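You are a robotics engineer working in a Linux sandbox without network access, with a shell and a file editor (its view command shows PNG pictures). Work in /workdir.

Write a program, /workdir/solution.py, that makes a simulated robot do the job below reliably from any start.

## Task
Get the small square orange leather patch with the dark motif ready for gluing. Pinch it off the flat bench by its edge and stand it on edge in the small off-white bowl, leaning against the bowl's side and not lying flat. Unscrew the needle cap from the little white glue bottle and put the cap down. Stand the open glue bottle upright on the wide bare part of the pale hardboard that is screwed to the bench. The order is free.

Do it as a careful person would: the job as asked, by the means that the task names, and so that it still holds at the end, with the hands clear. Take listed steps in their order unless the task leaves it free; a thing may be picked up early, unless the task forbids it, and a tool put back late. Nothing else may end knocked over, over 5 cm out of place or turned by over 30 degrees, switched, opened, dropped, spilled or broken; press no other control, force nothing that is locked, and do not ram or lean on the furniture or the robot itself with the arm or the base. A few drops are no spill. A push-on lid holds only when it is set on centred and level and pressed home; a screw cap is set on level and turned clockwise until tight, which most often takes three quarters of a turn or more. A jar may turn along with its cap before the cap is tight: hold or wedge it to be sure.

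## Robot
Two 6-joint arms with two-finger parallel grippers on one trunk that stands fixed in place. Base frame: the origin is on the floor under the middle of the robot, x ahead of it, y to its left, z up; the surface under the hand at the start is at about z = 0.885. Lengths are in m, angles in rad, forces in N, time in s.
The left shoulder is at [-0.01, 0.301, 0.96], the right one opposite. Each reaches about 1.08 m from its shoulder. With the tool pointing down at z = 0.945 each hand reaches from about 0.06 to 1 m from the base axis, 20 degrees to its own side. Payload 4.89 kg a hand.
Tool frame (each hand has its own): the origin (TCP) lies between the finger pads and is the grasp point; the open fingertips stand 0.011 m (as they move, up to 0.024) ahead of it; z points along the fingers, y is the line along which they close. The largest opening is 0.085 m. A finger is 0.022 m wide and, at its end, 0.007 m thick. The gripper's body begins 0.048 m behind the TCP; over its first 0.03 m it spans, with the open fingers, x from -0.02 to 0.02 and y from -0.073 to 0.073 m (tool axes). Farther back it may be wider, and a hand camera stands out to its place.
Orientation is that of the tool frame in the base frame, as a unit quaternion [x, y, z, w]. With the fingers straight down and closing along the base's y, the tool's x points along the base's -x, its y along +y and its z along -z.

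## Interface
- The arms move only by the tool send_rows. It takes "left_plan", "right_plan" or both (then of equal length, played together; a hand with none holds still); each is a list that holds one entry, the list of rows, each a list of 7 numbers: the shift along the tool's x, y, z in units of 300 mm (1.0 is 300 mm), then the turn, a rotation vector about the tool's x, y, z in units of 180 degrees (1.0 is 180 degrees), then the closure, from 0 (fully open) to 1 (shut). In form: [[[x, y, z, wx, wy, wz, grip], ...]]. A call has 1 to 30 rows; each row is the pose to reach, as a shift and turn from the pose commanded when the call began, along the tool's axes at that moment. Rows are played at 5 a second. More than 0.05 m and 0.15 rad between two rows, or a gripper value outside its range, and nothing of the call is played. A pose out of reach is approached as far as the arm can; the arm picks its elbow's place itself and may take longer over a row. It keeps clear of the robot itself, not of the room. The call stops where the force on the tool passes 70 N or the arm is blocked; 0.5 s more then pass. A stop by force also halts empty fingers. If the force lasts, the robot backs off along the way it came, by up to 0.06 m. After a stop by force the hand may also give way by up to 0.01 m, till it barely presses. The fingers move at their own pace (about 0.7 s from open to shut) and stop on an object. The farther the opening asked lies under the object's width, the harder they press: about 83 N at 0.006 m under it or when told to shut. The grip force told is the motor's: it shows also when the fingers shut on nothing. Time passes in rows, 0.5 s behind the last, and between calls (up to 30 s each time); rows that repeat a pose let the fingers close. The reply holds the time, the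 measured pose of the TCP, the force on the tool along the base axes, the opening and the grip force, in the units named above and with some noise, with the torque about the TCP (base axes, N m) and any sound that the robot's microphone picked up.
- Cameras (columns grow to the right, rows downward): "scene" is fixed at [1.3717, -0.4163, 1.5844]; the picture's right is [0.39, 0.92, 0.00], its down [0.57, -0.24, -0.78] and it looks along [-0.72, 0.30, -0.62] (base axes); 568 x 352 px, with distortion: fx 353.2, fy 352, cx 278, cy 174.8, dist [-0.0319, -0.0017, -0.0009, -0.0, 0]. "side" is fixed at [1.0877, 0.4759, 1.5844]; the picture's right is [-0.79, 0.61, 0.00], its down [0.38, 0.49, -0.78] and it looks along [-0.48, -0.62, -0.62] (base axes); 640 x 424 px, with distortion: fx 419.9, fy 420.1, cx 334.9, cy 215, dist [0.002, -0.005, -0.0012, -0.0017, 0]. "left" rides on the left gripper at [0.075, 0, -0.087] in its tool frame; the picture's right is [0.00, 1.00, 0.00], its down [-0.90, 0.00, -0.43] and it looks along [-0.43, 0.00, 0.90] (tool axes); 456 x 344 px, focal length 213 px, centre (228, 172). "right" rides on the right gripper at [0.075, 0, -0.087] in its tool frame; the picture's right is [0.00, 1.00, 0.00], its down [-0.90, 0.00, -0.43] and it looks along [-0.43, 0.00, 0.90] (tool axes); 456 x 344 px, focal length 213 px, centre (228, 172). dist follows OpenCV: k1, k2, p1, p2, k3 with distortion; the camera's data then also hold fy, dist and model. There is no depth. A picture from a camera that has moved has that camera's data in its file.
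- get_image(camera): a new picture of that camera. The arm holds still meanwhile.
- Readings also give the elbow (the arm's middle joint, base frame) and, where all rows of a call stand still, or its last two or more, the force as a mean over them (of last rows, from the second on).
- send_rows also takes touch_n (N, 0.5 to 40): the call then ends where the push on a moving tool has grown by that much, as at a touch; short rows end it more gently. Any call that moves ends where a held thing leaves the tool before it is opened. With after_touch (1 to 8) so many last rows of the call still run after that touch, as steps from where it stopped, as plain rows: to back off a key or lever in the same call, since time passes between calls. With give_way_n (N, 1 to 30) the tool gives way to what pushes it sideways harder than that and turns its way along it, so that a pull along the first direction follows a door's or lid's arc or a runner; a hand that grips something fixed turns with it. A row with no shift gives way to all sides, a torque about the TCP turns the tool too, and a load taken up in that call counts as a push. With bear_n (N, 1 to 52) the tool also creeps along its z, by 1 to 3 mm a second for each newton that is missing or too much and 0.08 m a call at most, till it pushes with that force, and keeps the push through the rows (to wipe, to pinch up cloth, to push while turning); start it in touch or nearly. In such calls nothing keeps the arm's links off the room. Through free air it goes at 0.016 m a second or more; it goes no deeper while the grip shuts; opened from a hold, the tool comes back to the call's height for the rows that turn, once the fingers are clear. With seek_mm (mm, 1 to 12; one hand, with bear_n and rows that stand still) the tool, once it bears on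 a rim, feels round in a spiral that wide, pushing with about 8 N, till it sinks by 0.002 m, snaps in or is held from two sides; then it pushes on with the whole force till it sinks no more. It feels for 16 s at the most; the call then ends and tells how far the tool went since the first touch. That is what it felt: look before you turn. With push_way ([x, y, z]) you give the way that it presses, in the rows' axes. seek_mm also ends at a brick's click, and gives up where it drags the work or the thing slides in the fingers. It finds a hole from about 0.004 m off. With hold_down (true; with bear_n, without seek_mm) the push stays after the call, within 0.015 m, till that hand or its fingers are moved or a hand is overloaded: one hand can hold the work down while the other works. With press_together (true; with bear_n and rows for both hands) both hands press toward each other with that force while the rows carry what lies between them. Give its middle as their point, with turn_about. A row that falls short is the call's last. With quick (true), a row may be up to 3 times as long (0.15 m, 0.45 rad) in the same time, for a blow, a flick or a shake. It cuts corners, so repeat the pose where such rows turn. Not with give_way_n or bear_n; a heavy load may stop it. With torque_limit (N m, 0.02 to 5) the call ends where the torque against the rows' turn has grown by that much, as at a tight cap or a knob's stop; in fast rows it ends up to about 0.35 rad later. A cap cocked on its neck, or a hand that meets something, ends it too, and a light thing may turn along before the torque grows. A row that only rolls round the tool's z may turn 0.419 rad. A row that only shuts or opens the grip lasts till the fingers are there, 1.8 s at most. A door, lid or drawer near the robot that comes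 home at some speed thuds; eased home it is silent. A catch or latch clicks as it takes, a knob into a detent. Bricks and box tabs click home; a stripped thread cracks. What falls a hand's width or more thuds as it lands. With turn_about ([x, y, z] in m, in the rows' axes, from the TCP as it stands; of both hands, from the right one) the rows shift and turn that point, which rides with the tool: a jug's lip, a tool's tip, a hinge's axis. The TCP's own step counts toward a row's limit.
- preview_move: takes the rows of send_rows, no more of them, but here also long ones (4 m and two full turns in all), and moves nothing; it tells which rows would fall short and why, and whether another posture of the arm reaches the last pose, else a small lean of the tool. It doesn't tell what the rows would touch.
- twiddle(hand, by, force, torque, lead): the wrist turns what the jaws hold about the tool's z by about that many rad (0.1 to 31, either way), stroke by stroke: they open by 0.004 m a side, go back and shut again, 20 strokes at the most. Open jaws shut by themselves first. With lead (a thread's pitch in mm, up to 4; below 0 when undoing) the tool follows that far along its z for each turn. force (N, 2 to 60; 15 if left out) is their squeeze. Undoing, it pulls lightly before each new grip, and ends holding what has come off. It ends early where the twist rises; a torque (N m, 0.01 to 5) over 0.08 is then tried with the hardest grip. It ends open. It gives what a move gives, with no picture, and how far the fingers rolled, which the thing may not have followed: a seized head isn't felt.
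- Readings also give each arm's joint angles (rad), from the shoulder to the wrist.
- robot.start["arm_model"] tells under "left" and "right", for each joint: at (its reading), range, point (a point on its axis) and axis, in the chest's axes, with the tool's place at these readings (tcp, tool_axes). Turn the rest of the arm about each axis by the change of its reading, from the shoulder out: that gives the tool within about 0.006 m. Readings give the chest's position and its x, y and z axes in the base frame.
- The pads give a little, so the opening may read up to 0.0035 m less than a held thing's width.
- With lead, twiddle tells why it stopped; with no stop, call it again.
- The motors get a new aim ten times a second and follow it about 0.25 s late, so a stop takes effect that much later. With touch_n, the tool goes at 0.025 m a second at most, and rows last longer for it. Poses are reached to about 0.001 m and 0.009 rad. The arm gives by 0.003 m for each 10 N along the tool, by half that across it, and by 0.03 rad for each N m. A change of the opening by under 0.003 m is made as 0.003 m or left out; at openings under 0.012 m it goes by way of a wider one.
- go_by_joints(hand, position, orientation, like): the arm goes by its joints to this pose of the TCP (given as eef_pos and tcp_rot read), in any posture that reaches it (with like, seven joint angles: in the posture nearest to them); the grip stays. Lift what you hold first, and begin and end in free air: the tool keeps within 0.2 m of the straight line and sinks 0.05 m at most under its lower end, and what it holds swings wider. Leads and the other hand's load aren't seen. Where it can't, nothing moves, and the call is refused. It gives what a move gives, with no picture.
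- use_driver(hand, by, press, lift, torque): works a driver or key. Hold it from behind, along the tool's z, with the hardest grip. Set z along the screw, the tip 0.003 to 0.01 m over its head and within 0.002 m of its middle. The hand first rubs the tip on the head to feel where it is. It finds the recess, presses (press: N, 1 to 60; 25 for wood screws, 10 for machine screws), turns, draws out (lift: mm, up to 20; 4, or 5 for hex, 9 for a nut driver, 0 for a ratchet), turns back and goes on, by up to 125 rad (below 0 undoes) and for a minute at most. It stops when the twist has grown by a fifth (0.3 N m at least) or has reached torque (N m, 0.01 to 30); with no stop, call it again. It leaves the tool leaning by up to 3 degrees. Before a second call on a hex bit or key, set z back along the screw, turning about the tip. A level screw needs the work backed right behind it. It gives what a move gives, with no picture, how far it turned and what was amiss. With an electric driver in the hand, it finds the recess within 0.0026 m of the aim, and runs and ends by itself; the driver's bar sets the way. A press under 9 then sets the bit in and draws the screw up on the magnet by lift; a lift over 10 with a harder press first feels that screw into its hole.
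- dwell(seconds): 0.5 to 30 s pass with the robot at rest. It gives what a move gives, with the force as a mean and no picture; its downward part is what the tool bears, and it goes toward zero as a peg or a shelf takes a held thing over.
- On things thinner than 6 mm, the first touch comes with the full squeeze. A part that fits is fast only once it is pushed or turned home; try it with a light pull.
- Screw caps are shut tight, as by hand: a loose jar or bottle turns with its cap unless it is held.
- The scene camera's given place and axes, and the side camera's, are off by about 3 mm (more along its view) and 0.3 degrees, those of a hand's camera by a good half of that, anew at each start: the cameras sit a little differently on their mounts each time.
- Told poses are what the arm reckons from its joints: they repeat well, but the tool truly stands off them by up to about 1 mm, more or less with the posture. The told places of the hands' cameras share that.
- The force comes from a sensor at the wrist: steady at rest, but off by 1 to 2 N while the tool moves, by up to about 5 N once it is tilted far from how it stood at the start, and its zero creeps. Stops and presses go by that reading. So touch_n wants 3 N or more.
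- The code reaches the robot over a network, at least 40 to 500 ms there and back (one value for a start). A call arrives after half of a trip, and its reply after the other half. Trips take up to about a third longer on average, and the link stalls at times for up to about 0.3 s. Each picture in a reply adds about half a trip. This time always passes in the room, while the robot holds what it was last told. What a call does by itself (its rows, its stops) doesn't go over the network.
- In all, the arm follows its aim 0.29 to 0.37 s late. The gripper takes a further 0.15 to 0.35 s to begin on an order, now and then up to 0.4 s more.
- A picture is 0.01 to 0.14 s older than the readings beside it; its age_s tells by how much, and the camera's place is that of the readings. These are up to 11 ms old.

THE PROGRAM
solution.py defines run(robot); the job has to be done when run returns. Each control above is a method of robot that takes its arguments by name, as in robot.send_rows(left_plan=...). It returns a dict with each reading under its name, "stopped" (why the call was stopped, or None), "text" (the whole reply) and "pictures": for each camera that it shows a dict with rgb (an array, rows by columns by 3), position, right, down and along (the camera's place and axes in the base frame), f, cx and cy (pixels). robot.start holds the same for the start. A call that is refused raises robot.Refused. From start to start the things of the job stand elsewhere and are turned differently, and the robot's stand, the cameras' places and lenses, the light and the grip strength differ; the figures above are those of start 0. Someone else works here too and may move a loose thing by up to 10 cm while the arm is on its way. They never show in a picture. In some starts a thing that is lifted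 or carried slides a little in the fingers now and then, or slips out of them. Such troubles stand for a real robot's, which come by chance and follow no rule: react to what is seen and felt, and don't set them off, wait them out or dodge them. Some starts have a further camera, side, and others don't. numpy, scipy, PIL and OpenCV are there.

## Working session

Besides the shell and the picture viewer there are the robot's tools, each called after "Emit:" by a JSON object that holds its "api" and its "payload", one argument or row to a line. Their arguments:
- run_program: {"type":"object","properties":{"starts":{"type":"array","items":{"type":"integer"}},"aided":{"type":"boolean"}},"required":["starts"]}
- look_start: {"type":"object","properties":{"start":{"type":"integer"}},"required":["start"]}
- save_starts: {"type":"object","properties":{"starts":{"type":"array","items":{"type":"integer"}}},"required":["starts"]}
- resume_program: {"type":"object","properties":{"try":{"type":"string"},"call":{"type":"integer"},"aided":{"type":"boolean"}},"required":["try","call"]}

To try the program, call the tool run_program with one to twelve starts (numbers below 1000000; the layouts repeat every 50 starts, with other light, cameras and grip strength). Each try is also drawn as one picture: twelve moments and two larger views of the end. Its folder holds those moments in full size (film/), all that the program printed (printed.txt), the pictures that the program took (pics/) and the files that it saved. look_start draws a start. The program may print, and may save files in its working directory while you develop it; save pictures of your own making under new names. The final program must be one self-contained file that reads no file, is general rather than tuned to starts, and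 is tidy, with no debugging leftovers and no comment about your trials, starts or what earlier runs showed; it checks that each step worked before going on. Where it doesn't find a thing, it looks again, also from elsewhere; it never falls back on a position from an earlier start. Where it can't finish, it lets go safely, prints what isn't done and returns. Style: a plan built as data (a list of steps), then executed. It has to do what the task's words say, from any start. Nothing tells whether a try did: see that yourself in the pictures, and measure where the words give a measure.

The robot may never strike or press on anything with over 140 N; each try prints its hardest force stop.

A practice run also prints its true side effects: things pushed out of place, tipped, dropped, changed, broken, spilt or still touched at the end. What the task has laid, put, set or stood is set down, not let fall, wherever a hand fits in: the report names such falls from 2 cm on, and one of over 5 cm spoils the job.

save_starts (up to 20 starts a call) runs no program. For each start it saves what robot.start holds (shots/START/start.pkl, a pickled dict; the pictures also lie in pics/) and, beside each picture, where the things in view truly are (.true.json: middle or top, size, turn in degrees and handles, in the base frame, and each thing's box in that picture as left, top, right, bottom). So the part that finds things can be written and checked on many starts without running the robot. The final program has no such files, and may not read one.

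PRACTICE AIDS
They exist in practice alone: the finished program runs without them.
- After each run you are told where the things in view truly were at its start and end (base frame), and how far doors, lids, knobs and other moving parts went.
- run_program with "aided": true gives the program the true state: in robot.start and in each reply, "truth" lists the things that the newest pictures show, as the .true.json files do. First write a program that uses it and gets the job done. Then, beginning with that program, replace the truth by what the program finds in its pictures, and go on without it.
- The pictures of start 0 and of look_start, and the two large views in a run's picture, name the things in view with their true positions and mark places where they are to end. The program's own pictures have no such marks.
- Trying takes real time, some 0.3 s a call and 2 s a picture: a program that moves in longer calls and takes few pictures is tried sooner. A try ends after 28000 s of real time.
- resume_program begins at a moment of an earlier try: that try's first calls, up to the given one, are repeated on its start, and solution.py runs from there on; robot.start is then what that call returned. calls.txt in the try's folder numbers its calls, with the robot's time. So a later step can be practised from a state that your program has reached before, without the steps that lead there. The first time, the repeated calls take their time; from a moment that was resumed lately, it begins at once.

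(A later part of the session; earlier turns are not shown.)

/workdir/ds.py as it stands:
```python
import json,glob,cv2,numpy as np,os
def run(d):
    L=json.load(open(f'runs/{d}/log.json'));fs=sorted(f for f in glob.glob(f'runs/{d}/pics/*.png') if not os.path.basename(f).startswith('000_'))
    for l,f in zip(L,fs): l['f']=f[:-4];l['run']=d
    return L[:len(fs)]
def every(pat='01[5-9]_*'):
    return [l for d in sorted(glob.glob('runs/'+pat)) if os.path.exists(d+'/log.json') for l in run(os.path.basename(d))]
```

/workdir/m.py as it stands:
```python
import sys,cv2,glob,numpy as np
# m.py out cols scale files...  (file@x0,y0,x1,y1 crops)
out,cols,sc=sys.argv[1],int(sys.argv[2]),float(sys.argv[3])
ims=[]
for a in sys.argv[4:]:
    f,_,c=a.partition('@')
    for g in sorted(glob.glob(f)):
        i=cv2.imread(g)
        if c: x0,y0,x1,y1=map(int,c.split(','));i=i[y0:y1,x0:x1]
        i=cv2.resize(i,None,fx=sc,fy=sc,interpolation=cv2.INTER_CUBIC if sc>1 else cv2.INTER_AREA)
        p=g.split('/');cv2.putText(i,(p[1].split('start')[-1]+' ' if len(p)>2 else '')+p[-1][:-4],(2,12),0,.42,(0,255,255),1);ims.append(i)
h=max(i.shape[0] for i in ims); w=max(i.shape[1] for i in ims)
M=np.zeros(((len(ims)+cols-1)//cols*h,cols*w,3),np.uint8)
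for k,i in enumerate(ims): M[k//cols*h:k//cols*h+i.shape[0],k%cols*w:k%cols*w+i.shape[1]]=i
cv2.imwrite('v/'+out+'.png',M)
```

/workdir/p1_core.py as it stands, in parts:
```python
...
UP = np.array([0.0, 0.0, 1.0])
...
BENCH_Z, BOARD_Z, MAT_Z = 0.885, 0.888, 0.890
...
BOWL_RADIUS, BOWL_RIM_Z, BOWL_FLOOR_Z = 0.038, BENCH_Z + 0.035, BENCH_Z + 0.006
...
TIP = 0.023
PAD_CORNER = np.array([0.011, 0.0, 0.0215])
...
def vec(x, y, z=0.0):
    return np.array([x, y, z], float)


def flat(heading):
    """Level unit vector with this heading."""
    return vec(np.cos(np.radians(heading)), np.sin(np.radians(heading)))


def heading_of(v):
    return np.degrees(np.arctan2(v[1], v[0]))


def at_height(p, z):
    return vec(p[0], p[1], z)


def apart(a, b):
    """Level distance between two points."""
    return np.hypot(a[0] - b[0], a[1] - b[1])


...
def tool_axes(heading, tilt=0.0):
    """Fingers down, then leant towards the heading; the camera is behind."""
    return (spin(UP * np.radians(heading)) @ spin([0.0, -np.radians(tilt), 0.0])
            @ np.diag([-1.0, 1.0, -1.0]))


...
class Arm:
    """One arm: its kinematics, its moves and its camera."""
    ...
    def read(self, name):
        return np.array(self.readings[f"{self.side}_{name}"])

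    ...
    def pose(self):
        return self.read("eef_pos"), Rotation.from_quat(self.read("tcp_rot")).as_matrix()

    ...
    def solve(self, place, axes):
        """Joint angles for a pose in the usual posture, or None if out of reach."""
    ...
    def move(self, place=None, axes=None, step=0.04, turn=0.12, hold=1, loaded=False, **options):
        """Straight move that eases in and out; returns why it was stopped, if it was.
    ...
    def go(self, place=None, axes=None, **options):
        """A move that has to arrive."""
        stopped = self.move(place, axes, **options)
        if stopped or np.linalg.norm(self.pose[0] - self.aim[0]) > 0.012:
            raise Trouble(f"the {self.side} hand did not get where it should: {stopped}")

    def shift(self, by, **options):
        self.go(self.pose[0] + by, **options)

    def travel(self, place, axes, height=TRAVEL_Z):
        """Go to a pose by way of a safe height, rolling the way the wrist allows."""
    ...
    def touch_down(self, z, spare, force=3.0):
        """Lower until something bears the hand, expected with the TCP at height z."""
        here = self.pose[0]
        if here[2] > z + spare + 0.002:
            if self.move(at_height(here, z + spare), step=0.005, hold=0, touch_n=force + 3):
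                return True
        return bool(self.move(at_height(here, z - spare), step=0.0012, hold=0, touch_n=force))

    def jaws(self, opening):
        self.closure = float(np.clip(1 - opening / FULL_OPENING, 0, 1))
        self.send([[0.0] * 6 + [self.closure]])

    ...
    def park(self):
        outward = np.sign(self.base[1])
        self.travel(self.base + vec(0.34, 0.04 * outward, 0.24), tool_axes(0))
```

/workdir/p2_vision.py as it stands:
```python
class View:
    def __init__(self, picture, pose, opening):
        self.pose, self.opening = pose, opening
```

View /workdir/v/a.png

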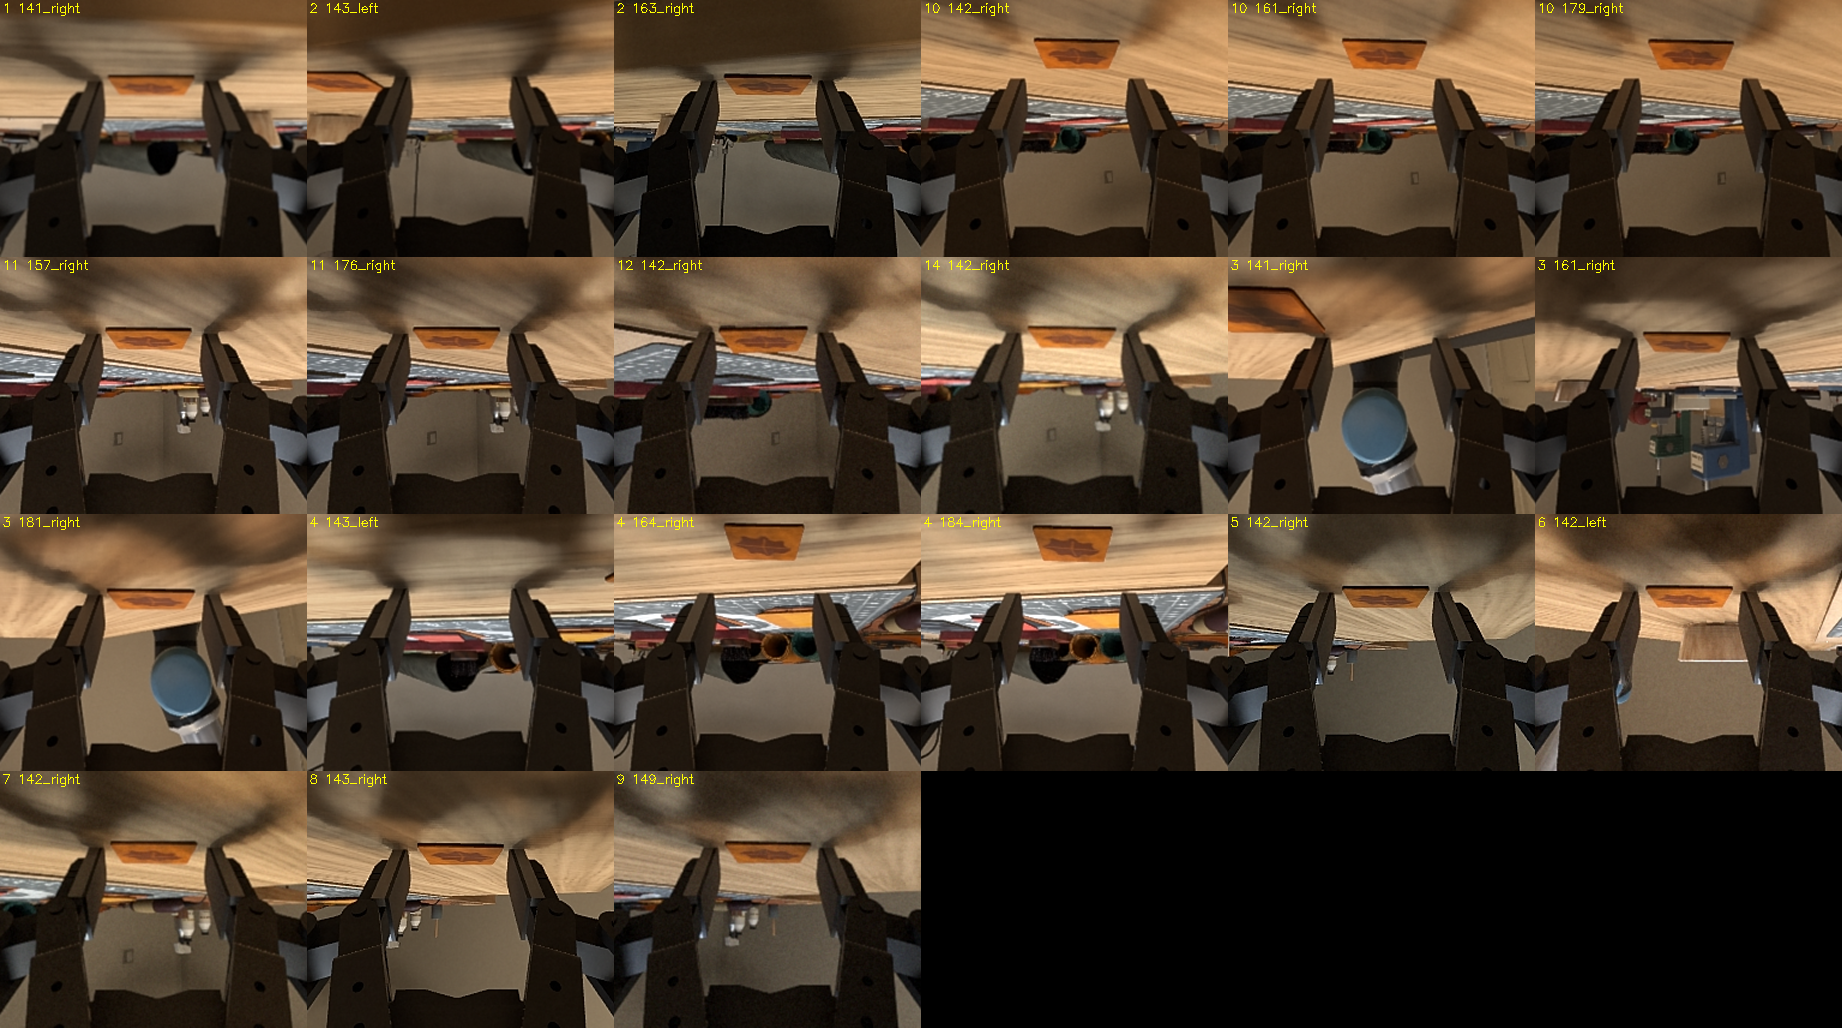

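```bash
cd /workdir
cat > e6.py <<'E'
def run(robot):
    rd=dict(robot.start);L=Arm(robot,'left',rd);R=Arm(robot,'right',rd);T={}
    def tr(a):
        for t in robot.get_image(camera=a.side)['truth']:T[t['name']]=t
        return T['square leather patch']
    for t in rd['truth']:T[t['name']]=t
    C=lambda n:np.array(T[n]['centre'])
    a=R;L.park();a.jaws(.05)
    a.travel(vec(.37,-.1,1.2),tool_axes(0));tr(a)
    for tilt,deep,w in TRIALS:
      try:
        P=at_height(C('square leather patch'),BENCH_Z);y=T['square leather patch']['yaw']+42
        hd=min((y,y+180),key=lambda h:abs((h+20+180)%360-180))
        A=tool_axes(hd,tilt);c=P-flat(hd)*.012-A@PAD_CORNER
        a.jaws(.049);a.travel(c+UP*.012,A,.92);tr(a)
        if apart(P,C('square leather patch'))>.003:print('moved');continue
        s=a.move(c-UP*.005,step=.0012,hold=0,touch_n=4);z=a.pose[0][2]-c[2]
        f0=a.read('contact_force')[2];a.move(a.pose[0]-UP*deep/1000,hold=3);f1=a.read('contact_force')[2];z1=a.pose[0][2]-c[2]
        a.jaws(w/1000);w1=a.read('gripper_width');g1=a.read('gripper_force');f2=a.read('contact_force')[2];z2=a.pose[0][2]-c[2];p=a.pose[0]
        s=a.move(p+UP*.015,step=.004,hold=3);t=tr(a)
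        print(f"{tilt:2d} {deep:4.1f} {w:4.1f}| z {z*1e3:.1f} {z1*1e3:.1f} {z2*1e3:.1f} F {f0:.0f} {f1:.0f} {f2:.0f} w {w1*1e3:.1f} {g1:.0f}N > {a.read('gripper_width')*1e3:.1f} {a.read('gripper_force'):.0f}N up {(t['centre'][2]-.886)*1e3:.0f} t{t['tilt']}",'LEFT' if s else '')
        a.move(p+UP*.001,step=.004);a.jaws(.049);a.move(p+UP*.02);tr(a)
      except Trouble as e:print(e)
E
(cat p1_core.py p2_vision.py; echo "TRIALS=[(45,1,39),(45,1,41),(45,3,41),(45,3,39),(45,0,41),(25,1,41),(25,3,39),(10,1,41),(10,3,39),(0,1,41),(0,3,39),(45,1,39)]"; cat e6.py) > solution.py
```

```text
(no output)
```

Emit:
{"api": "run_program", "payload": {
  "starts": [3,8,11],
  "aided": true
}}

```text
start 3: the program ran to its end; ended at 220 s after 157 calls; force stops 0; side effects: none; picture: runs/017_start3/film.png
truly, at the start (base frame, m): square leather patch middle [0.319, -0.055, 0.886], turned -102.0 degrees; dye dish middle [0.384, -0.473, 0.903], turned -169.0 degrees; glue bottle middle [0.988, 0.141, 0.923], turned -90.0 degrees; bare hardboard top [0.76, -0.375, 0.888], turned -90.0 degrees; leather pocket strip middle [0.753, 0.084, 0.89], turned -86.0 degrees; leather pocket strip middle [0.756, 0.075, 0.892], turned -90.0 degrees; leather pocket strip middle [0.765, 0.063, 0.894], turned -98.0 degrees; leather pocket strip middle [0.767, 0.063, 0.895], turned -98.0 degrees; rounded leather panel middle [0.745, 0.242, 0.896], turned -85.0 degrees; rounded leather panel middle [0.736, 0.256, 0.893], turned -86.0 degrees; rounded leather panel middle [0.73, 0.263, 0.891], turned -89.0 degrees; rounded leather panel middle [0.747, 0.247, 0.894], turned -83.0 degrees; rosette tooling stamp middle [0.725, -0.506, 0.893], turned -90.0 degrees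; camouflage wallet blank middle [0.778, -0.104, 0.892], turned -104.0 degrees; grid mat middle [0.829, 0.05, 0.889], turned -90.0 degrees
truly, at the end (base frame, m): square leather patch middle [0.323, -0.054, 0.886], turned -108.0 degrees; dye dish middle [0.384, -0.473, 0.903], turned -169.0 degrees; glue bottle middle [0.988, 0.141, 0.923], turned -90.0 degrees; bare hardboard top [0.76, -0.375, 0.888], turned -90.0 degrees
45  1.0 39.0| z -0.1 0.1 0.9 F 7 4 7 w 41.7 18N > 41.7 17N up 13 t0 
45  1.0 41.0| z 0.0 0.0 0.5 F 1 4 7 w 41.7 1N > 41.7 2N up 13 t0 
45  3.0 41.0| z -0.3 -0.4 0.5 F 2 10 12 w 41.7 2N > 41.7 2N up 11 t0 
45  3.0 39.0| z -0.2 -0.4 0.4 F 1 10 12 w 41.7 16N > 41.7 16N up 11 t0 
45  0.0 41.0| z -0.2 -0.2 0.6 F 1 1 4 w 41.7 4N > 41.7 3N up 14 t0 
25  1.0 41.0| z -0.2 -0.2 0.8 F 1 3 6 w 41.7 8N > 41.7 9N up 13 t0 
25  3.0 39.0| z -0.1 -0.1 1.1 F 1 9 11 w 41.7 17N > 41.7 16N up 10 t0 
10  1.0 41.0| z -0.3 -0.3 0.8 F 1 3 6 w 41.7 2N > 41.7 2N up 13 t0 
10  3.0 39.0| z -0.4 -0.5 0.9 F 1 8 10 w 41.7 17N > 41.7 15N up 11 t0 
 0  1.0 41.0| z -0.2 -0.2 2.4 F 1 3 10 w 39.8 2N > 39.8 0N up 0 t0 
 0  3.0 39.0| z -0.4 -0.5 2.5 F 1 8 14 w 39.4 9N > 37.4 0N up 0 t0 LEFT
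45  1.0 39.0| z 0.0 0.0 0.7 F 1 4 7 w 41.7 17N > 41.7 18N up 13 t0

start 8: the program ran to its end; ended at 277 s after 162 calls; force stops 0; side effects: none; picture: runs/017_start8/film.png
truly, at the start (base frame, m): square leather patch middle [0.345, -0.076, 0.886], turned -154.0 degrees; dye dish middle [0.383, -0.358, 0.903], turned -18.0 degrees; glue bottle middle [0.938, 0.091, 0.923], turned -90.0 degrees; bare hardboard top [0.71, -0.425, 0.888], turned -90.0 degrees; leather pocket strip middle [0.703, 0.034, 0.89], turned -86.0 degrees; leather pocket strip middle [0.706, 0.025, 0.892], turned -90.0 degrees; leather pocket strip middle [0.715, 0.013, 0.894], turned -98.0 degrees; leather pocket strip middle [0.717, 0.012, 0.895], turned -98.0 degrees; rounded leather panel middle [0.695, 0.192, 0.896], turned -85.0 degrees; rounded leather panel middle [0.686, 0.206, 0.893], turned -86.0 degrees; rounded leather panel middle [0.68, 0.213, 0.891], turned -89.0 degrees; rounded leather panel middle [0.697, 0.197, 0.894], turned -83.0 degrees; camouflage wallet blank middle [0.728, -0.154, 0.892], turned -104.0 degrees; grid mat middle [0.779, 0.0, 0.889], turned -90.0 degrees; rosette tooling stamp middle [0.675, -0.556, 0.893], turned -90.0 degrees; rotary tool middle [0.676, 0.347, 0.9], turned -6.0 degrees
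truly, at the end (base frame, m): square leather patch middle [0.356, -0.079, 0.886], turned -153.0 degrees; dye dish middle [0.383, -0.358, 0.903], turned -18.0 degrees; glue bottle middle [0.938, 0.091, 0.923], turned -90.0 degrees; bare hardboard top [0.71, -0.425, 0.888], turned -90.0 degrees; leather pocket strip middle [0.703, 0.034, 0.89], turned -86.0 degrees; leather pocket strip middle [0.706, 0.025, 0.892], turned -90.0 degrees; leather pocket strip middle [0.715, 0.013, 0.894], turned -98.0 degrees; camouflage wallet blank middle [0.728, -0.154, 0.892], turned -104.0 degrees; leather pocket strip middle [0.717, 0.012, 0.895], turned -98.0 degrees; rotary tool middle [0.676, 0.347, 0.9], turned -6.0 degrees; grid mat middle [0.779, 0.0, 0.889], turned -90.0 degrees
45  1.0 39.0| z 0.1 0.1 0.9 F -2 4 7 w 41.9 29N > 41.9 29N up 13 t0 
45  1.0 41.0| z 0.0 0.0 0.7 F -2 2 4 w 41.9 18N > 41.9 18N up 13 t0 
45  3.0 41.0| z 0.1 -0.1 0.9 F 2 11 14 w 41.6 14N > 41.6 10N up 11 t0 
45  3.0 39.0| z -0.1 -0.2 0.7 F -2 7 10 w 41.9 24N > 41.9 23N up 11 t0 
45  0.0 41.0| z -0.1 -0.1 0.9 F 2 2 4 w 41.6 4N > 41.6 4N up 14 t0 
25  1.0 41.0| z 0.1 0.1 1.1 F 2 4 8 w 41.6 2N > 41.6 2N up 12 t0 
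25  3.0 39.0| z -0.0 -0.2 1.2 F 0 8 10 w 41.9 21N > 41.9 22N up 11 t0 
10  1.0 41.0| z -0.4 -0.4 1.0 F 1 3 7 w 41.9 4N > 41.9 3N up 12 t0 
10  3.0 39.0| z -0.1 -0.3 1.0 F 1 9 11 w 41.6 21N > 41.6 21N up 10 t1 
 0  1.0 41.0| z -0.2 -0.3 2.6 F 1 3 10 w 39.6 1N > 42.5 0N up 0 t0 
 0  3.0 39.0| z 0.0 -0.1 3.0 F 1 8 15 w 37.3 2N > 39.6 0N up 0 t0 LEFT
45  1.0 39.0| z -0.1 -0.2 0.8 F -1 2 5 w 41.9 24N > 41.9 24N up 13 t0

start 11: the program ran to its end; ended at 278 s after 156 calls; force stops 0; side effects: none; picture: runs/017_start11/film.png
truly, at the start (base frame, m): square leather patch middle [0.449, -0.084, 0.886], turned 9.0 degrees; dye dish middle [0.488, -0.234, 0.903], turned -168.0 degrees; glue bottle middle [0.938, 0.141, 0.923], turned -90.0 degrees; bare hardboard top [0.71, -0.375, 0.888], turned -90.0 degrees; leather pocket strip middle [0.703, 0.084, 0.89], turned -86.0 degrees; leather pocket strip middle [0.706, 0.075, 0.892], turned -90.0 degrees; leather pocket strip middle [0.715, 0.063, 0.894], turned -98.0 degrees; leather pocket strip middle [0.717, 0.063, 0.895], turned -98.0 degrees; rosette tooling stamp middle [0.675, -0.506, 0.893], turned -90.0 degrees; rounded leather panel middle [0.695, 0.242, 0.896], turned -85.0 degrees; rounded leather panel middle [0.686, 0.256, 0.893], turned -86.0 degrees; rounded leather panel middle [0.68, 0.263, 0.891], turned -89.0 degrees; rounded leather panel middle [0.697, 0.247, 0.894], turned -83.0 degrees; lever punch ram middle [0.71, -0.625, 1.066], slid to -0.0 (shut 0.0, open 0.036); camouflage wallet blank middle [0.728, -0.104, 0.892], turned -104.0 degrees; grid mat middle [0.779, 0.05, 0.889], turned -90.0 degrees
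truly, at the end (base frame, m): square leather patch middle [0.439, -0.076, 0.886], turned 3.0 degrees; dye dish middle [0.488, -0.234, 0.903], turned -168.0 degrees; glue bottle middle [0.938, 0.141, 0.923], turned -90.0 degrees; bare hardboard top [0.71, -0.375, 0.888], turned -90.0 degrees; camouflage wallet blank middle [0.728, -0.104, 0.892], turned -104.0 degrees; leather pocket strip middle [0.715, 0.063, 0.894], turned -98.0 degrees; leather pocket strip middle [0.706, 0.075, 0.892], turned -90.0 degrees; leather pocket strip middle [0.717, 0.063, 0.895], turned -98.0 degrees; leather pocket strip middle [0.703, 0.084, 0.89], turned -86.0 degrees; grid mat middle [0.779, 0.05, 0.889], turned -90.0 degrees; rotary tool middle [0.676, 0.397, 0.9], turned -6.0 degrees; rounded leather panel middle [0.695, 0.242, 0.896], turned -85.0 degrees; rounded leather panel middle [0.697, 0.247, 0.894], turned -83.0 degrees; rounded leather panel middle [0.686, 0.256, 0.893], turned -86.0 degrees; rounded leather panel middle [0.68, 0.263, 0.891], turned -89.0 degrees
truly, parts that move: lever punch ram slides from 0 (shut) to 36 (open) mm: -0 at the start, -0 to -0 on the way, -0 at the end
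45  1.0 39.0| z 0.0 0.4 0.8 F -0 3 5 w 41.4 19N > 41.4 19N up 13 t0 
45  1.0 41.0| z 0.1 0.0 0.8 F 0 2 2 w 41.4 3N > 41.4 3N up 14 t0 
45  3.0 41.0| z 0.0 -0.1 0.9 F 1 8 0 w 41.4 14N > 41.4 14N up 15 t0 
45  3.0 39.0| z 0.0 -0.1 0.8 F -0 7 10 w 41.4 14N > 41.4 13N up 11 t0 
45  0.0 41.0| z -0.1 0.0 0.8 F 0 0 3 w 41.4 4N > 41.4 4N up 14 t0 
25  1.0 41.0| z -0.1 -0.2 0.8 F 0 2 0 w 41.4 3N > 41.4 3N up 15 t0 
25  3.0 39.0| z -0.3 -0.3 0.9 F 0 7 9 w 41.4 18N > 41.4 17N up 10 t0 
10  1.0 41.0| z -0.4 -0.4 0.9 F -0 2 5 w 41.4 10N > 41.4 10N up 12 t0 
10  3.0 39.0| z -0.4 -0.5 0.8 F 1 7 10 w 41.4 12N > 41.4 18N up 10 t0 
 0  1.0 41.0| z -0.1 -0.1 2.6 F 1 2 9 w 39.5 1N > 42.6 0N up 0 t0 
 0  3.0 39.0| z -0.4 -0.5 2.8 F 0 6 14 w 37.2 4N > 39.9 0N up 0 t0 LEFT
45  1.0 39.0| z 0.1 0.1 1.0 F 0 3 4 w 41.4 14N > 38.8 0N up 0 t0 LEFT
```

```bash
cd /workdir
python3 -c "
from ds import *
import subprocess
fs=[]
for l in every('016*'):
    if l['tag'] in('patch at','patch held','bowl held','bowl over','patch in','patch free','patch left') and l['run'].split('start')[1] in '3 5 7 8 9 11 14'.split():
        P=l['truth']['square leather patch'];R=np.array(l['R']);p=np.array(l['p'])
        print(l['run'][4:],l['f'][-9:],l['tag'],np.round(1e3*R.T@(np.array(P['centre'])-p),1),'z',P['centre'][2],'tilt',P['tilt'],'yaw',P['yaw'],'w',l['w'])
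"; cat shots/0/pics/000_side.true.json 2>/dev/null | head -c 1500; ls shots/0 shots/0/*
```

```text
start11 157_right patch at [-2.8 -0.3 33.7] z 0.886 tilt 0 yaw 9.0 w 0.0505
start11 160_right patch held [17.   0.5 52.5] z 0.886 tilt 0 yaw 8.0 w 0.0391
start11 176_right patch at [-2.4 -0.1 33.2] z 0.886 tilt 0 yaw 8.0 w 0.0505
start11 179_right patch held [-2.2  1.2 33.8] z 0.924 tilt 0 yaw 7.0 w 0.0414
start14 142_right patch at [-2.4 -0.4 33. ] z 0.886 tilt 0 yaw -178.0 w 0.05
start14 145_right patch held [-2.   0.5 33.8] z 0.924 tilt 0 yaw -178.0 w 0.042
start3 141_right patch at [ 34.7 -46.   -4.2] z 0.886 tilt 0 yaw -102.0 w 0.0499
start3 144_right patch held [ 61.7 -46.   23.4] z 0.886 tilt 0 yaw -102.0 w 0.0394
start3 161_right patch at [-2.5 -0.5 33.2] z 0.886 tilt 0 yaw -102.0 w 0.0499
start3 164_right patch held [30.5 -1.6 54.4] z 0.886 tilt 0 yaw -105.0 w 0.0386
start3 181_right patch at [-2.7 -0.4 33.5] z 0.886 tilt 0 yaw -105.0 w 0.0495
start3 184_right patch held [30.8  0.6 55.9] z 0.886 tilt 0 yaw -102.0 w 0.0386
start5 142_right patch at [-3.7  0.2 33.1] z 0.886 tilt 0 yaw 29.0 w 0.05
start5 145_right patch held [-3.   0.  33.7] z 0.924 tilt 0 yaw 29.0 w 0.0416
start5 150_right bowl held [-2.4 -0.4 35.1] z 0.932 tilt 63 yaw 37.0 w 0.0416
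start7 142_right patch at [-2.6  0.  33.1] z 0.886 tilt 0 yaw 2.0 w 0.0504
start7 145_right patch held [-1.6  0.8 34.5] z 0.924 tilt 0 yaw 2.0 w 0.0416
start7 150_right bowl held [-1.8  0.4 37.7] z 0.93 tilt 67 yaw -107.0 w 0.0416
start7 154_right bowl over [-1.6  0.1 38.3] z 0.951 tilt 82 yaw -121.0 w 0.0416
start7 161_right patch in [-1.6  0.2 38.1] z 0.914 tilt 82 yaw -121.0 w 0.0416
start7 163_right patch free [-2.1 -1.3 38.9] z 0.913 tilt 79 yaw -114.0 w 0.0475
start7 165_right patch left [-2.3 -1.2 98.6] z 0.913 tilt 79 yaw -114.0 w 0.0475
start8 143_right patch at [-2.8  0.5 33.7] z 0.886 tilt 0 yaw -154.0 w 0.0504
start8 146_right patch held [-2.4 -0.5 34.4] z 0.924 tilt 0 yaw -153.0 w 0.0419
start9 149_right patch at [-2.5  0.5 33.5] z 0.886 tilt 0 yaw -162.0 w 0.0504
start9 152_right patch held [-1.5 -0.4 34.4] z 0.924 tilt 0 yaw -162.0 w 0.042
start9 156_right bowl held [-2.1  1.  34.3] z 0.933 tilt 61 yaw 179.0 w 0.042
start9 161_right bowl over [-2.9  0.4 34.6] z 0.954 tilt 75 yaw 166.0 w 0.042
start9 168_right patch in [-2.   0.3 34.8] z 0.913 tilt 75 yaw 166.0 w 0.042
start9 170_right patch free [-30.4   0.5  35.8] z 0.898 tilt 20 yaw -162.0 w 0.0472
start9 172_right patch left [-29.6   0.3  96. ] z 0.898 tilt 20 yaw -162.0 w 0.0472
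{"time_s": 0.0, "things": [{"name": "square leather patch", "centre": [0.518, -0.206, 0.886], "size": [0.061, 0.063, 0.002], "yaw": -45.0, "tilt": 0, "foot_top_z": [0.885, 0.887], "box": [336, 207, 358, 221]}, {"name": "dye dish", "centre": [0.361, -0.402, 0.903], "size": [0.076, 0.074, 0.035], "yaw": 79.0, "tilt": 0, "foot_top_z": [0.885, 0.92], "box": [335, 148, 359, 169]}, {"name": "glue bottle", "centre": [0.988, 0.091, 0.923], "size": [0.03, 0.03, 0.066], "yaw": -90.0, "tilt": 0, "foot_top_z": [0.89, 0.956], "box": [229, 378, 251, 409]}, {"name": "bare hardboard", "top": [0.76, -0.425, 0.888], "size": [0.18, 0.26], "yaw": -90.0}, {"name": "lever punch ram", "centre": [0.76, -0.675, 1.066], "moves": "slides", "axis": [0.0, 0.0, -1.0], "now": -0.0, "shut_open": [0.0, 0.036], "box": [166, 84, 187, 149]}, {"name": "lever punch lever", "centre": [0.788, -0.729, 1.221], "handles": [[0.788, -0.73, 1.319]], "moves": "turns", "axis": [0.0, -1.0, 0.0], "pivot": [0.788, -0.712, 1.079], "now": -0.0, "shut_open": [0.0, 90.0], "box": [124, -6, 158, 97]}, {"name": "rosette tooling stamp", "centre": [0.725, -0.556, 0.893], "size": [0.016, 0.016, 0.11], "yaw": -90.0, "tilt": 90, "foot_top_z": [0.885, 0.901], "box": [199, 170, 236, 189]}, {"name": "luggage tag blank", "centre": [0.705, -0.815, 0.887], "size": [0.054, 0.09, 0.004], "yaw": -80.0, "tilt": 0, "foot_top_z": [0.885, 0.889], "box": [174, 138, 205, 152]}, {"name": "sandpaper piece", "centre": [0.905, -0.512, 0.888], "corners": [[shots/0/start.pkl

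shots/0:
pics
start.pkl

shots/0/pics:
000_left.json
000_left.png
000_left.true.json
000_right.json
000_right.png
000_right.true.json
000_scene.json
000_scene.png
000_scene.true.json
000_side.json
000_side.png
000_side.true.json
```

```bash
cd /workdir && python3 m.py a 5 1.5 runs/016_start9/pics/1{56,61,68,70,72}_right.png@100,110,356,300 runs/016_start7/pics/1{50,54,61,63,65}_right.png@100,110,356,300 && python3 -c "
from ds import *
import subprocess
fs=[l['f']+'.png@100,110,356,300' for l in every('01[56]*') if l['tag'] in('bowl held','bowl over','patch in','patch free','patch left') and l['run'].split('start')[1] in '9 7 6 12'.split()]
subprocess.run(['python3','m.py','a','5','1.4']+fs)
for l in every('01[56]*'):
    if l['tag'] in('patch in','patch free'):
        P=l['truth']['square leather patch'];D=l['truth']['dye dish'];R=np.array(l['R']);p=np.array(l['p']);h=-R[:,2].copy();h[2]=0;h/=np.linalg.norm(h);s=R[:,1]
        d=np.array(P['centre'])-D['centre'];print(l['run'],l['tag'],'along',round(1e3*d@h,1),'side',round(1e3*d@s,1),'z',P['centre'][2],P['foot_top_z'],P['tilt'],'bowl yaw rel',round((D['yaw']-np.degrees(np.arctan2(h[1],h[0])))%360))
"
```

```text
015_start1 patch in along -25.0 side 0.9 z 0.914 [0.871, 0.957] 75 bowl yaw rel 91
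015_start1 patch free along -24.0 side -0.1 z 0.912 [0.87, 0.954] 73 bowl yaw rel 91
015_start2 patch in along -24.3 side 0.3 z 0.913 [0.871, 0.956] 75 bowl yaw rel 353
015_start2 patch free along -24.5 side -0.7 z 0.913 [0.87, 0.955] 73 bowl yaw rel 353
016_start12 patch in along -23.3 side -1.1 z 0.913 [0.871, 0.955] 73 bowl yaw rel 76
016_start12 patch free along -24.0 side -1.9 z 0.912 [0.87, 0.954] 72 bowl yaw rel 76
016_start6 patch in along -24.0 side 1.3 z 0.914 [0.871, 0.956] 75 bowl yaw rel 2
016_start6 patch free along -22.5 side -0.3 z 0.912 [0.871, 0.954] 71 bowl yaw rel 2
016_start7 patch in along -24.1 side 0.7 z 0.914 [0.871, 0.958] 82 bowl yaw rel 292
016_start7 patch free along -24.2 side -0.7 z 0.913 [0.87, 0.956] 79 bowl yaw rel 292
016_start9 patch in along -25.1 side -0.6 z 0.913 [0.871, 0.956] 75 bowl yaw rel 114
016_start9 patch free along -0.9 side -0.5 z 0.898 [0.882, 0.914] 20 bowl yaw rel 114
```

View /workdir/v/a.png

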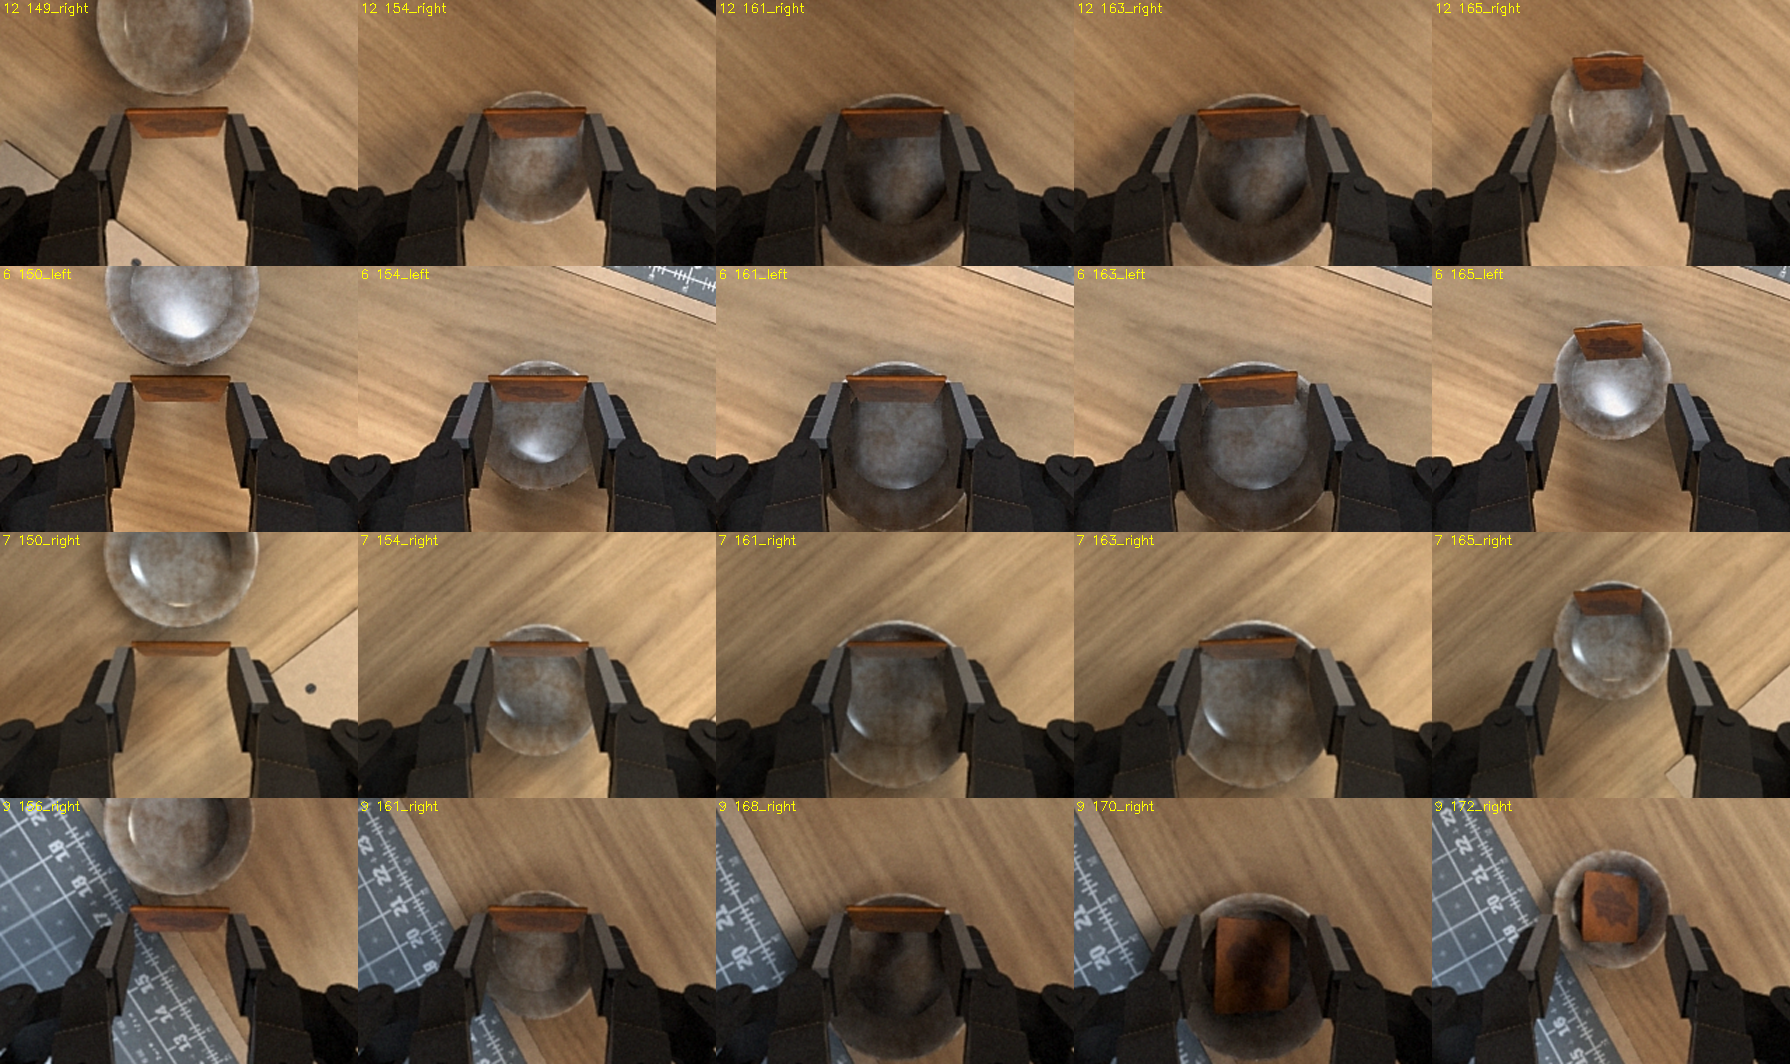

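```bash
cd /workdir
tail -14 runs/016_start9/calls.txt; cat > e7.py <<'E'
def run(robot):
    rd=dict(robot.start);rd.update(robot.dwell(seconds=.5));L=Arm(robot,'left',rd);R=Arm(robot,'right',rd);T={};a=R
    def tr(tag=''):
        for t in robot.get_image(camera=a.side)['truth']:T[t['name']]=t
        t=T['square leather patch'];d=C('square leather patch')-C('dye dish')
        print(tag,'tilt',t['tilt'],'along',round(1e3*d@flat(hd),1),'side',round(1e3*d@flat(hd+90),1),'z',t['centre'][2],'bowl',C('dye dish')[:2],'tip z',round(a.pose[0][2]-TIP,4),np.round(a.read('contact_force'),1))
    C=lambda n:np.array(T[n]['centre'])
    hd=heading_of(-a.pose[1][:,2]);tr('start');D=at_height(C('dye dish'),BOWL_FLOOR_Z)
    A=min((tool_axes(hd+s) for s in(90,-90)),key=lambda A:abs(a.solve(D+UP*.1,A)[6]))
    a.go(a.pose[0]+UP*.03);a.jaws(0);p=D+flat(hd)*(.013+.007)+UP*(TIP+.004)
    a.travel(p+UP*.04,A,1.0);tr('over')
    a.touch_down(p[2],.005);tr('touch')
    for k in range(7):
        s=a.move(a.pose[0]-flat(hd)*.005,step=.001,bear_n=3);tr(str(s)[:30])
    a.shift(flat(hd)*.004,step=.001);tr('back');a.shift(UP*.06);tr('end');robot.dwell(seconds=5);tr('later')
E
cat p1_core.py p2_vision.py e7.py > solution.py
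```

```text
133 273.0 s send_rows
134 275.6 s send_rows
135 277.5 s send_rows
136 277.8 s get_image
137 279.3 s send_rows
138 279.6 s get_image
139 283.1 s send_rows
140 283.5 s get_image
141 285.3 s send_rows
142 287.6 s send_rows
143 289.1 s send_rows
144 289.4 s get_image
145 291.9 s send_rows
146 296.2 s send_rows
```

Emit:
{"api": "resume_program", "payload": {
  "try": "016_start9",
  "call": 139,
  "aided": true
}}

```text
start 9: the program ran to its end; ended at 336 s after 30 calls; force stops 0; side effects: none; picture: runs/018_start9/film.png
truly, at the start (base frame, m): square leather patch middle [0.326, 0.018, 0.886], turned -162.0 degrees; dye dish middle [0.492, -0.055, 0.903], turned 171.0 degrees; glue bottle middle [0.938, 0.191, 0.923], turned -90.0 degrees; bare hardboard top [0.71, -0.325, 0.888], turned -90.0 degrees; lever punch ram middle [0.71, -0.575, 1.066], slid to -0.0 (shut 0.0, open 0.036); rosette tooling stamp middle [0.675, -0.456, 0.893], turned -90.0 degrees; lever punch lever middle [0.738, -0.629, 1.221], turned to -0.0 degrees (shut 0.0, open 90.0); camouflage wallet blank middle [0.728, -0.054, 0.892], turned -104.0 degrees; sandpaper piece middle [0.855, -0.412, 0.888], its own corners [[0.827, -0.404, 0.888], [0.849, -0.443, 0.888], [0.883, -0.418, 0.888], [0.861, -0.382, 0.888]], 100% lying open; rounded leather panel middle [0.696, 0.292, 0.896], turned -85.0 degrees; rounded leather panel middle [0.68, 0.313, 0.891], turned -89.0 degrees; rounded leather panel middle [0.686, 0.306, 0.893], turned -86.0 degrees; sandpaper strip middle [0.925, -0.296, 0.894], its own corners [[0.883, -0.289, 0.888], [0.862, -0.307, 0.888], [0.982, -0.329, 0.888], [0.958, -0.282, 0.888]], 77% lying open; rounded leather panel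 middle [0.697, 0.297, 0.894], turned -83.0 degrees; leather pocket strip middle [0.703, 0.134, 0.89], turned -86.0 degrees; leather pocket strip middle [0.706, 0.125, 0.892], turned -90.0 degrees
truly, at the end (base frame, m): square leather patch middle [0.477, -0.085, 0.898], turned -167.0 degrees; dye dish middle [0.478, -0.084, 0.903], turned 173.0 degrees; glue bottle middle [0.638, -0.289, 0.921], turned -93.0 degrees; bare hardboard top [0.71, -0.325, 0.888], turned -90.0 degrees; camouflage wallet blank middle [0.728, -0.054, 0.892], turned -104.0 degrees; leather pocket strip middle [0.715, 0.113, 0.894], turned -98.0 degrees; leather pocket strip middle [0.717, 0.112, 0.895], turned -98.0 degrees; leather pocket strip middle [0.706, 0.125, 0.892], turned -90.0 degrees; leather pocket strip middle [0.703, 0.134, 0.89], turned -86.0 degrees; needle cap middle [0.715, -0.29, 0.908], turned -70.0 degrees; grid mat middle [0.779, 0.1, 0.889], turned -90.0 degrees; rotary tool middle [0.676, 0.447, 0.9], turned -6.0 degrees; rounded leather panel middle [0.696, 0.292, 0.896], turned -85.0 degrees; rounded leather panel middle [0.697, 0.297, 0.894], turned -83.0 degrees; rounded leather panel middle [0.686, 0.306, 0.893], turned -86.0 degrees; rounded leather panel middle [0.68, 0.313, 0.891], turned -89.0 degrees
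truly, parts that move: lever punch ram slides from 0 (shut) to 36 (open) mm: -0 at the start, -0 to -0 on the way, -0 at the end; lever punch lever turns from 0 (shut) to 90 (open) degrees: -0 at the start, -0 to -0 on the way, -0 at the end; sanding drum turns from 0 (shut) to 360 (open) degrees: 0 at the start, 0 to 0 on the way, 0 at the end
start tilt 20 along -0.9 side -0.5 z 0.898 bowl [ 0.49  -0.057] tip z 0.9732 [1.8 0.1 0.4]
over tilt 20 along -0.9 side -0.5 z 0.898 bowl [ 0.49  -0.057] tip z 0.9347 [0.5 0.  0. ]
touch tilt 14 along -0.4 side -1.4 z 0.898 bowl [ 0.49  -0.057] tip z 0.8986 [0.6 0.1 1.4]
None tilt 14 along -0.4 side -1.4 z 0.898 bowl [ 0.488 -0.06 ] tip z 0.8979 [1.3 1.3 2.7]
None tilt 22 along -2.7 side 0.7 z 0.899 bowl [ 0.487 -0.063] tip z 0.8947 [1.1 0.2 3. ]
None tilt 21 along -2.2 side -0.1 z 0.899 bowl [ 0.486 -0.067] tip z 0.8953 [0.4 0.9 1.1]
None tilt 21 along -2.7 side 0.7 z 0.899 bowl [ 0.484 -0.071] tip z 0.8952 [0.2 1.1 2.6]
None tilt 21 along -2.7 side 0.7 z 0.899 bowl [ 0.482 -0.075] tip z 0.8955 [0.  2.1 3.8]
None tilt 21 along -2.2 side -0.1 z 0.899 bowl [ 0.48  -0.079] tip z 0.8958 [1.2 0.8 2.5]
None tilt 21 along -2.7 side 0.7 z 0.899 bowl [ 0.478 -0.083] tip z 0.8959 [-0.1  2.2  3.1]
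back tilt 20 along -1.4 side 0.4 z 0.899 bowl [ 0.478 -0.084] tip z 0.8956 [0.  0.4 0.6]
end tilt 20 along -1.4 side 0.4 z 0.898 bowl [ 0.478 -0.084] tip z 0.9556 [-0.3  0.4  0.7]
later tilt 20 along -1.4 side 0.4 z 0.898 bowl [ 0.478 -0.084] tip z 0.9556 [-0.3  0.4  0.7]
```

```bash
cd /workdir && ls runs/018_start9/pics | head -40 | tr '\n' ' '; python3 m.py a 4 2 "runs/018_start9/pics/*_right.png@118,130,338,300"
```

```text
174_right.json 174_right.png 180_right.json 180_right.png 183_right.json 183_right.png 185_right.json 185_right.png 187_right.json 187_right.png 190_right.json 190_right.png 192_right.json 192_right.png 194_right.json 194_right.png 196_right.json 196_right.png 198_right.json 198_right.png 201_right.json 201_right.png 203_right.json 203_right.png 205_right.json 205_right.png 
```

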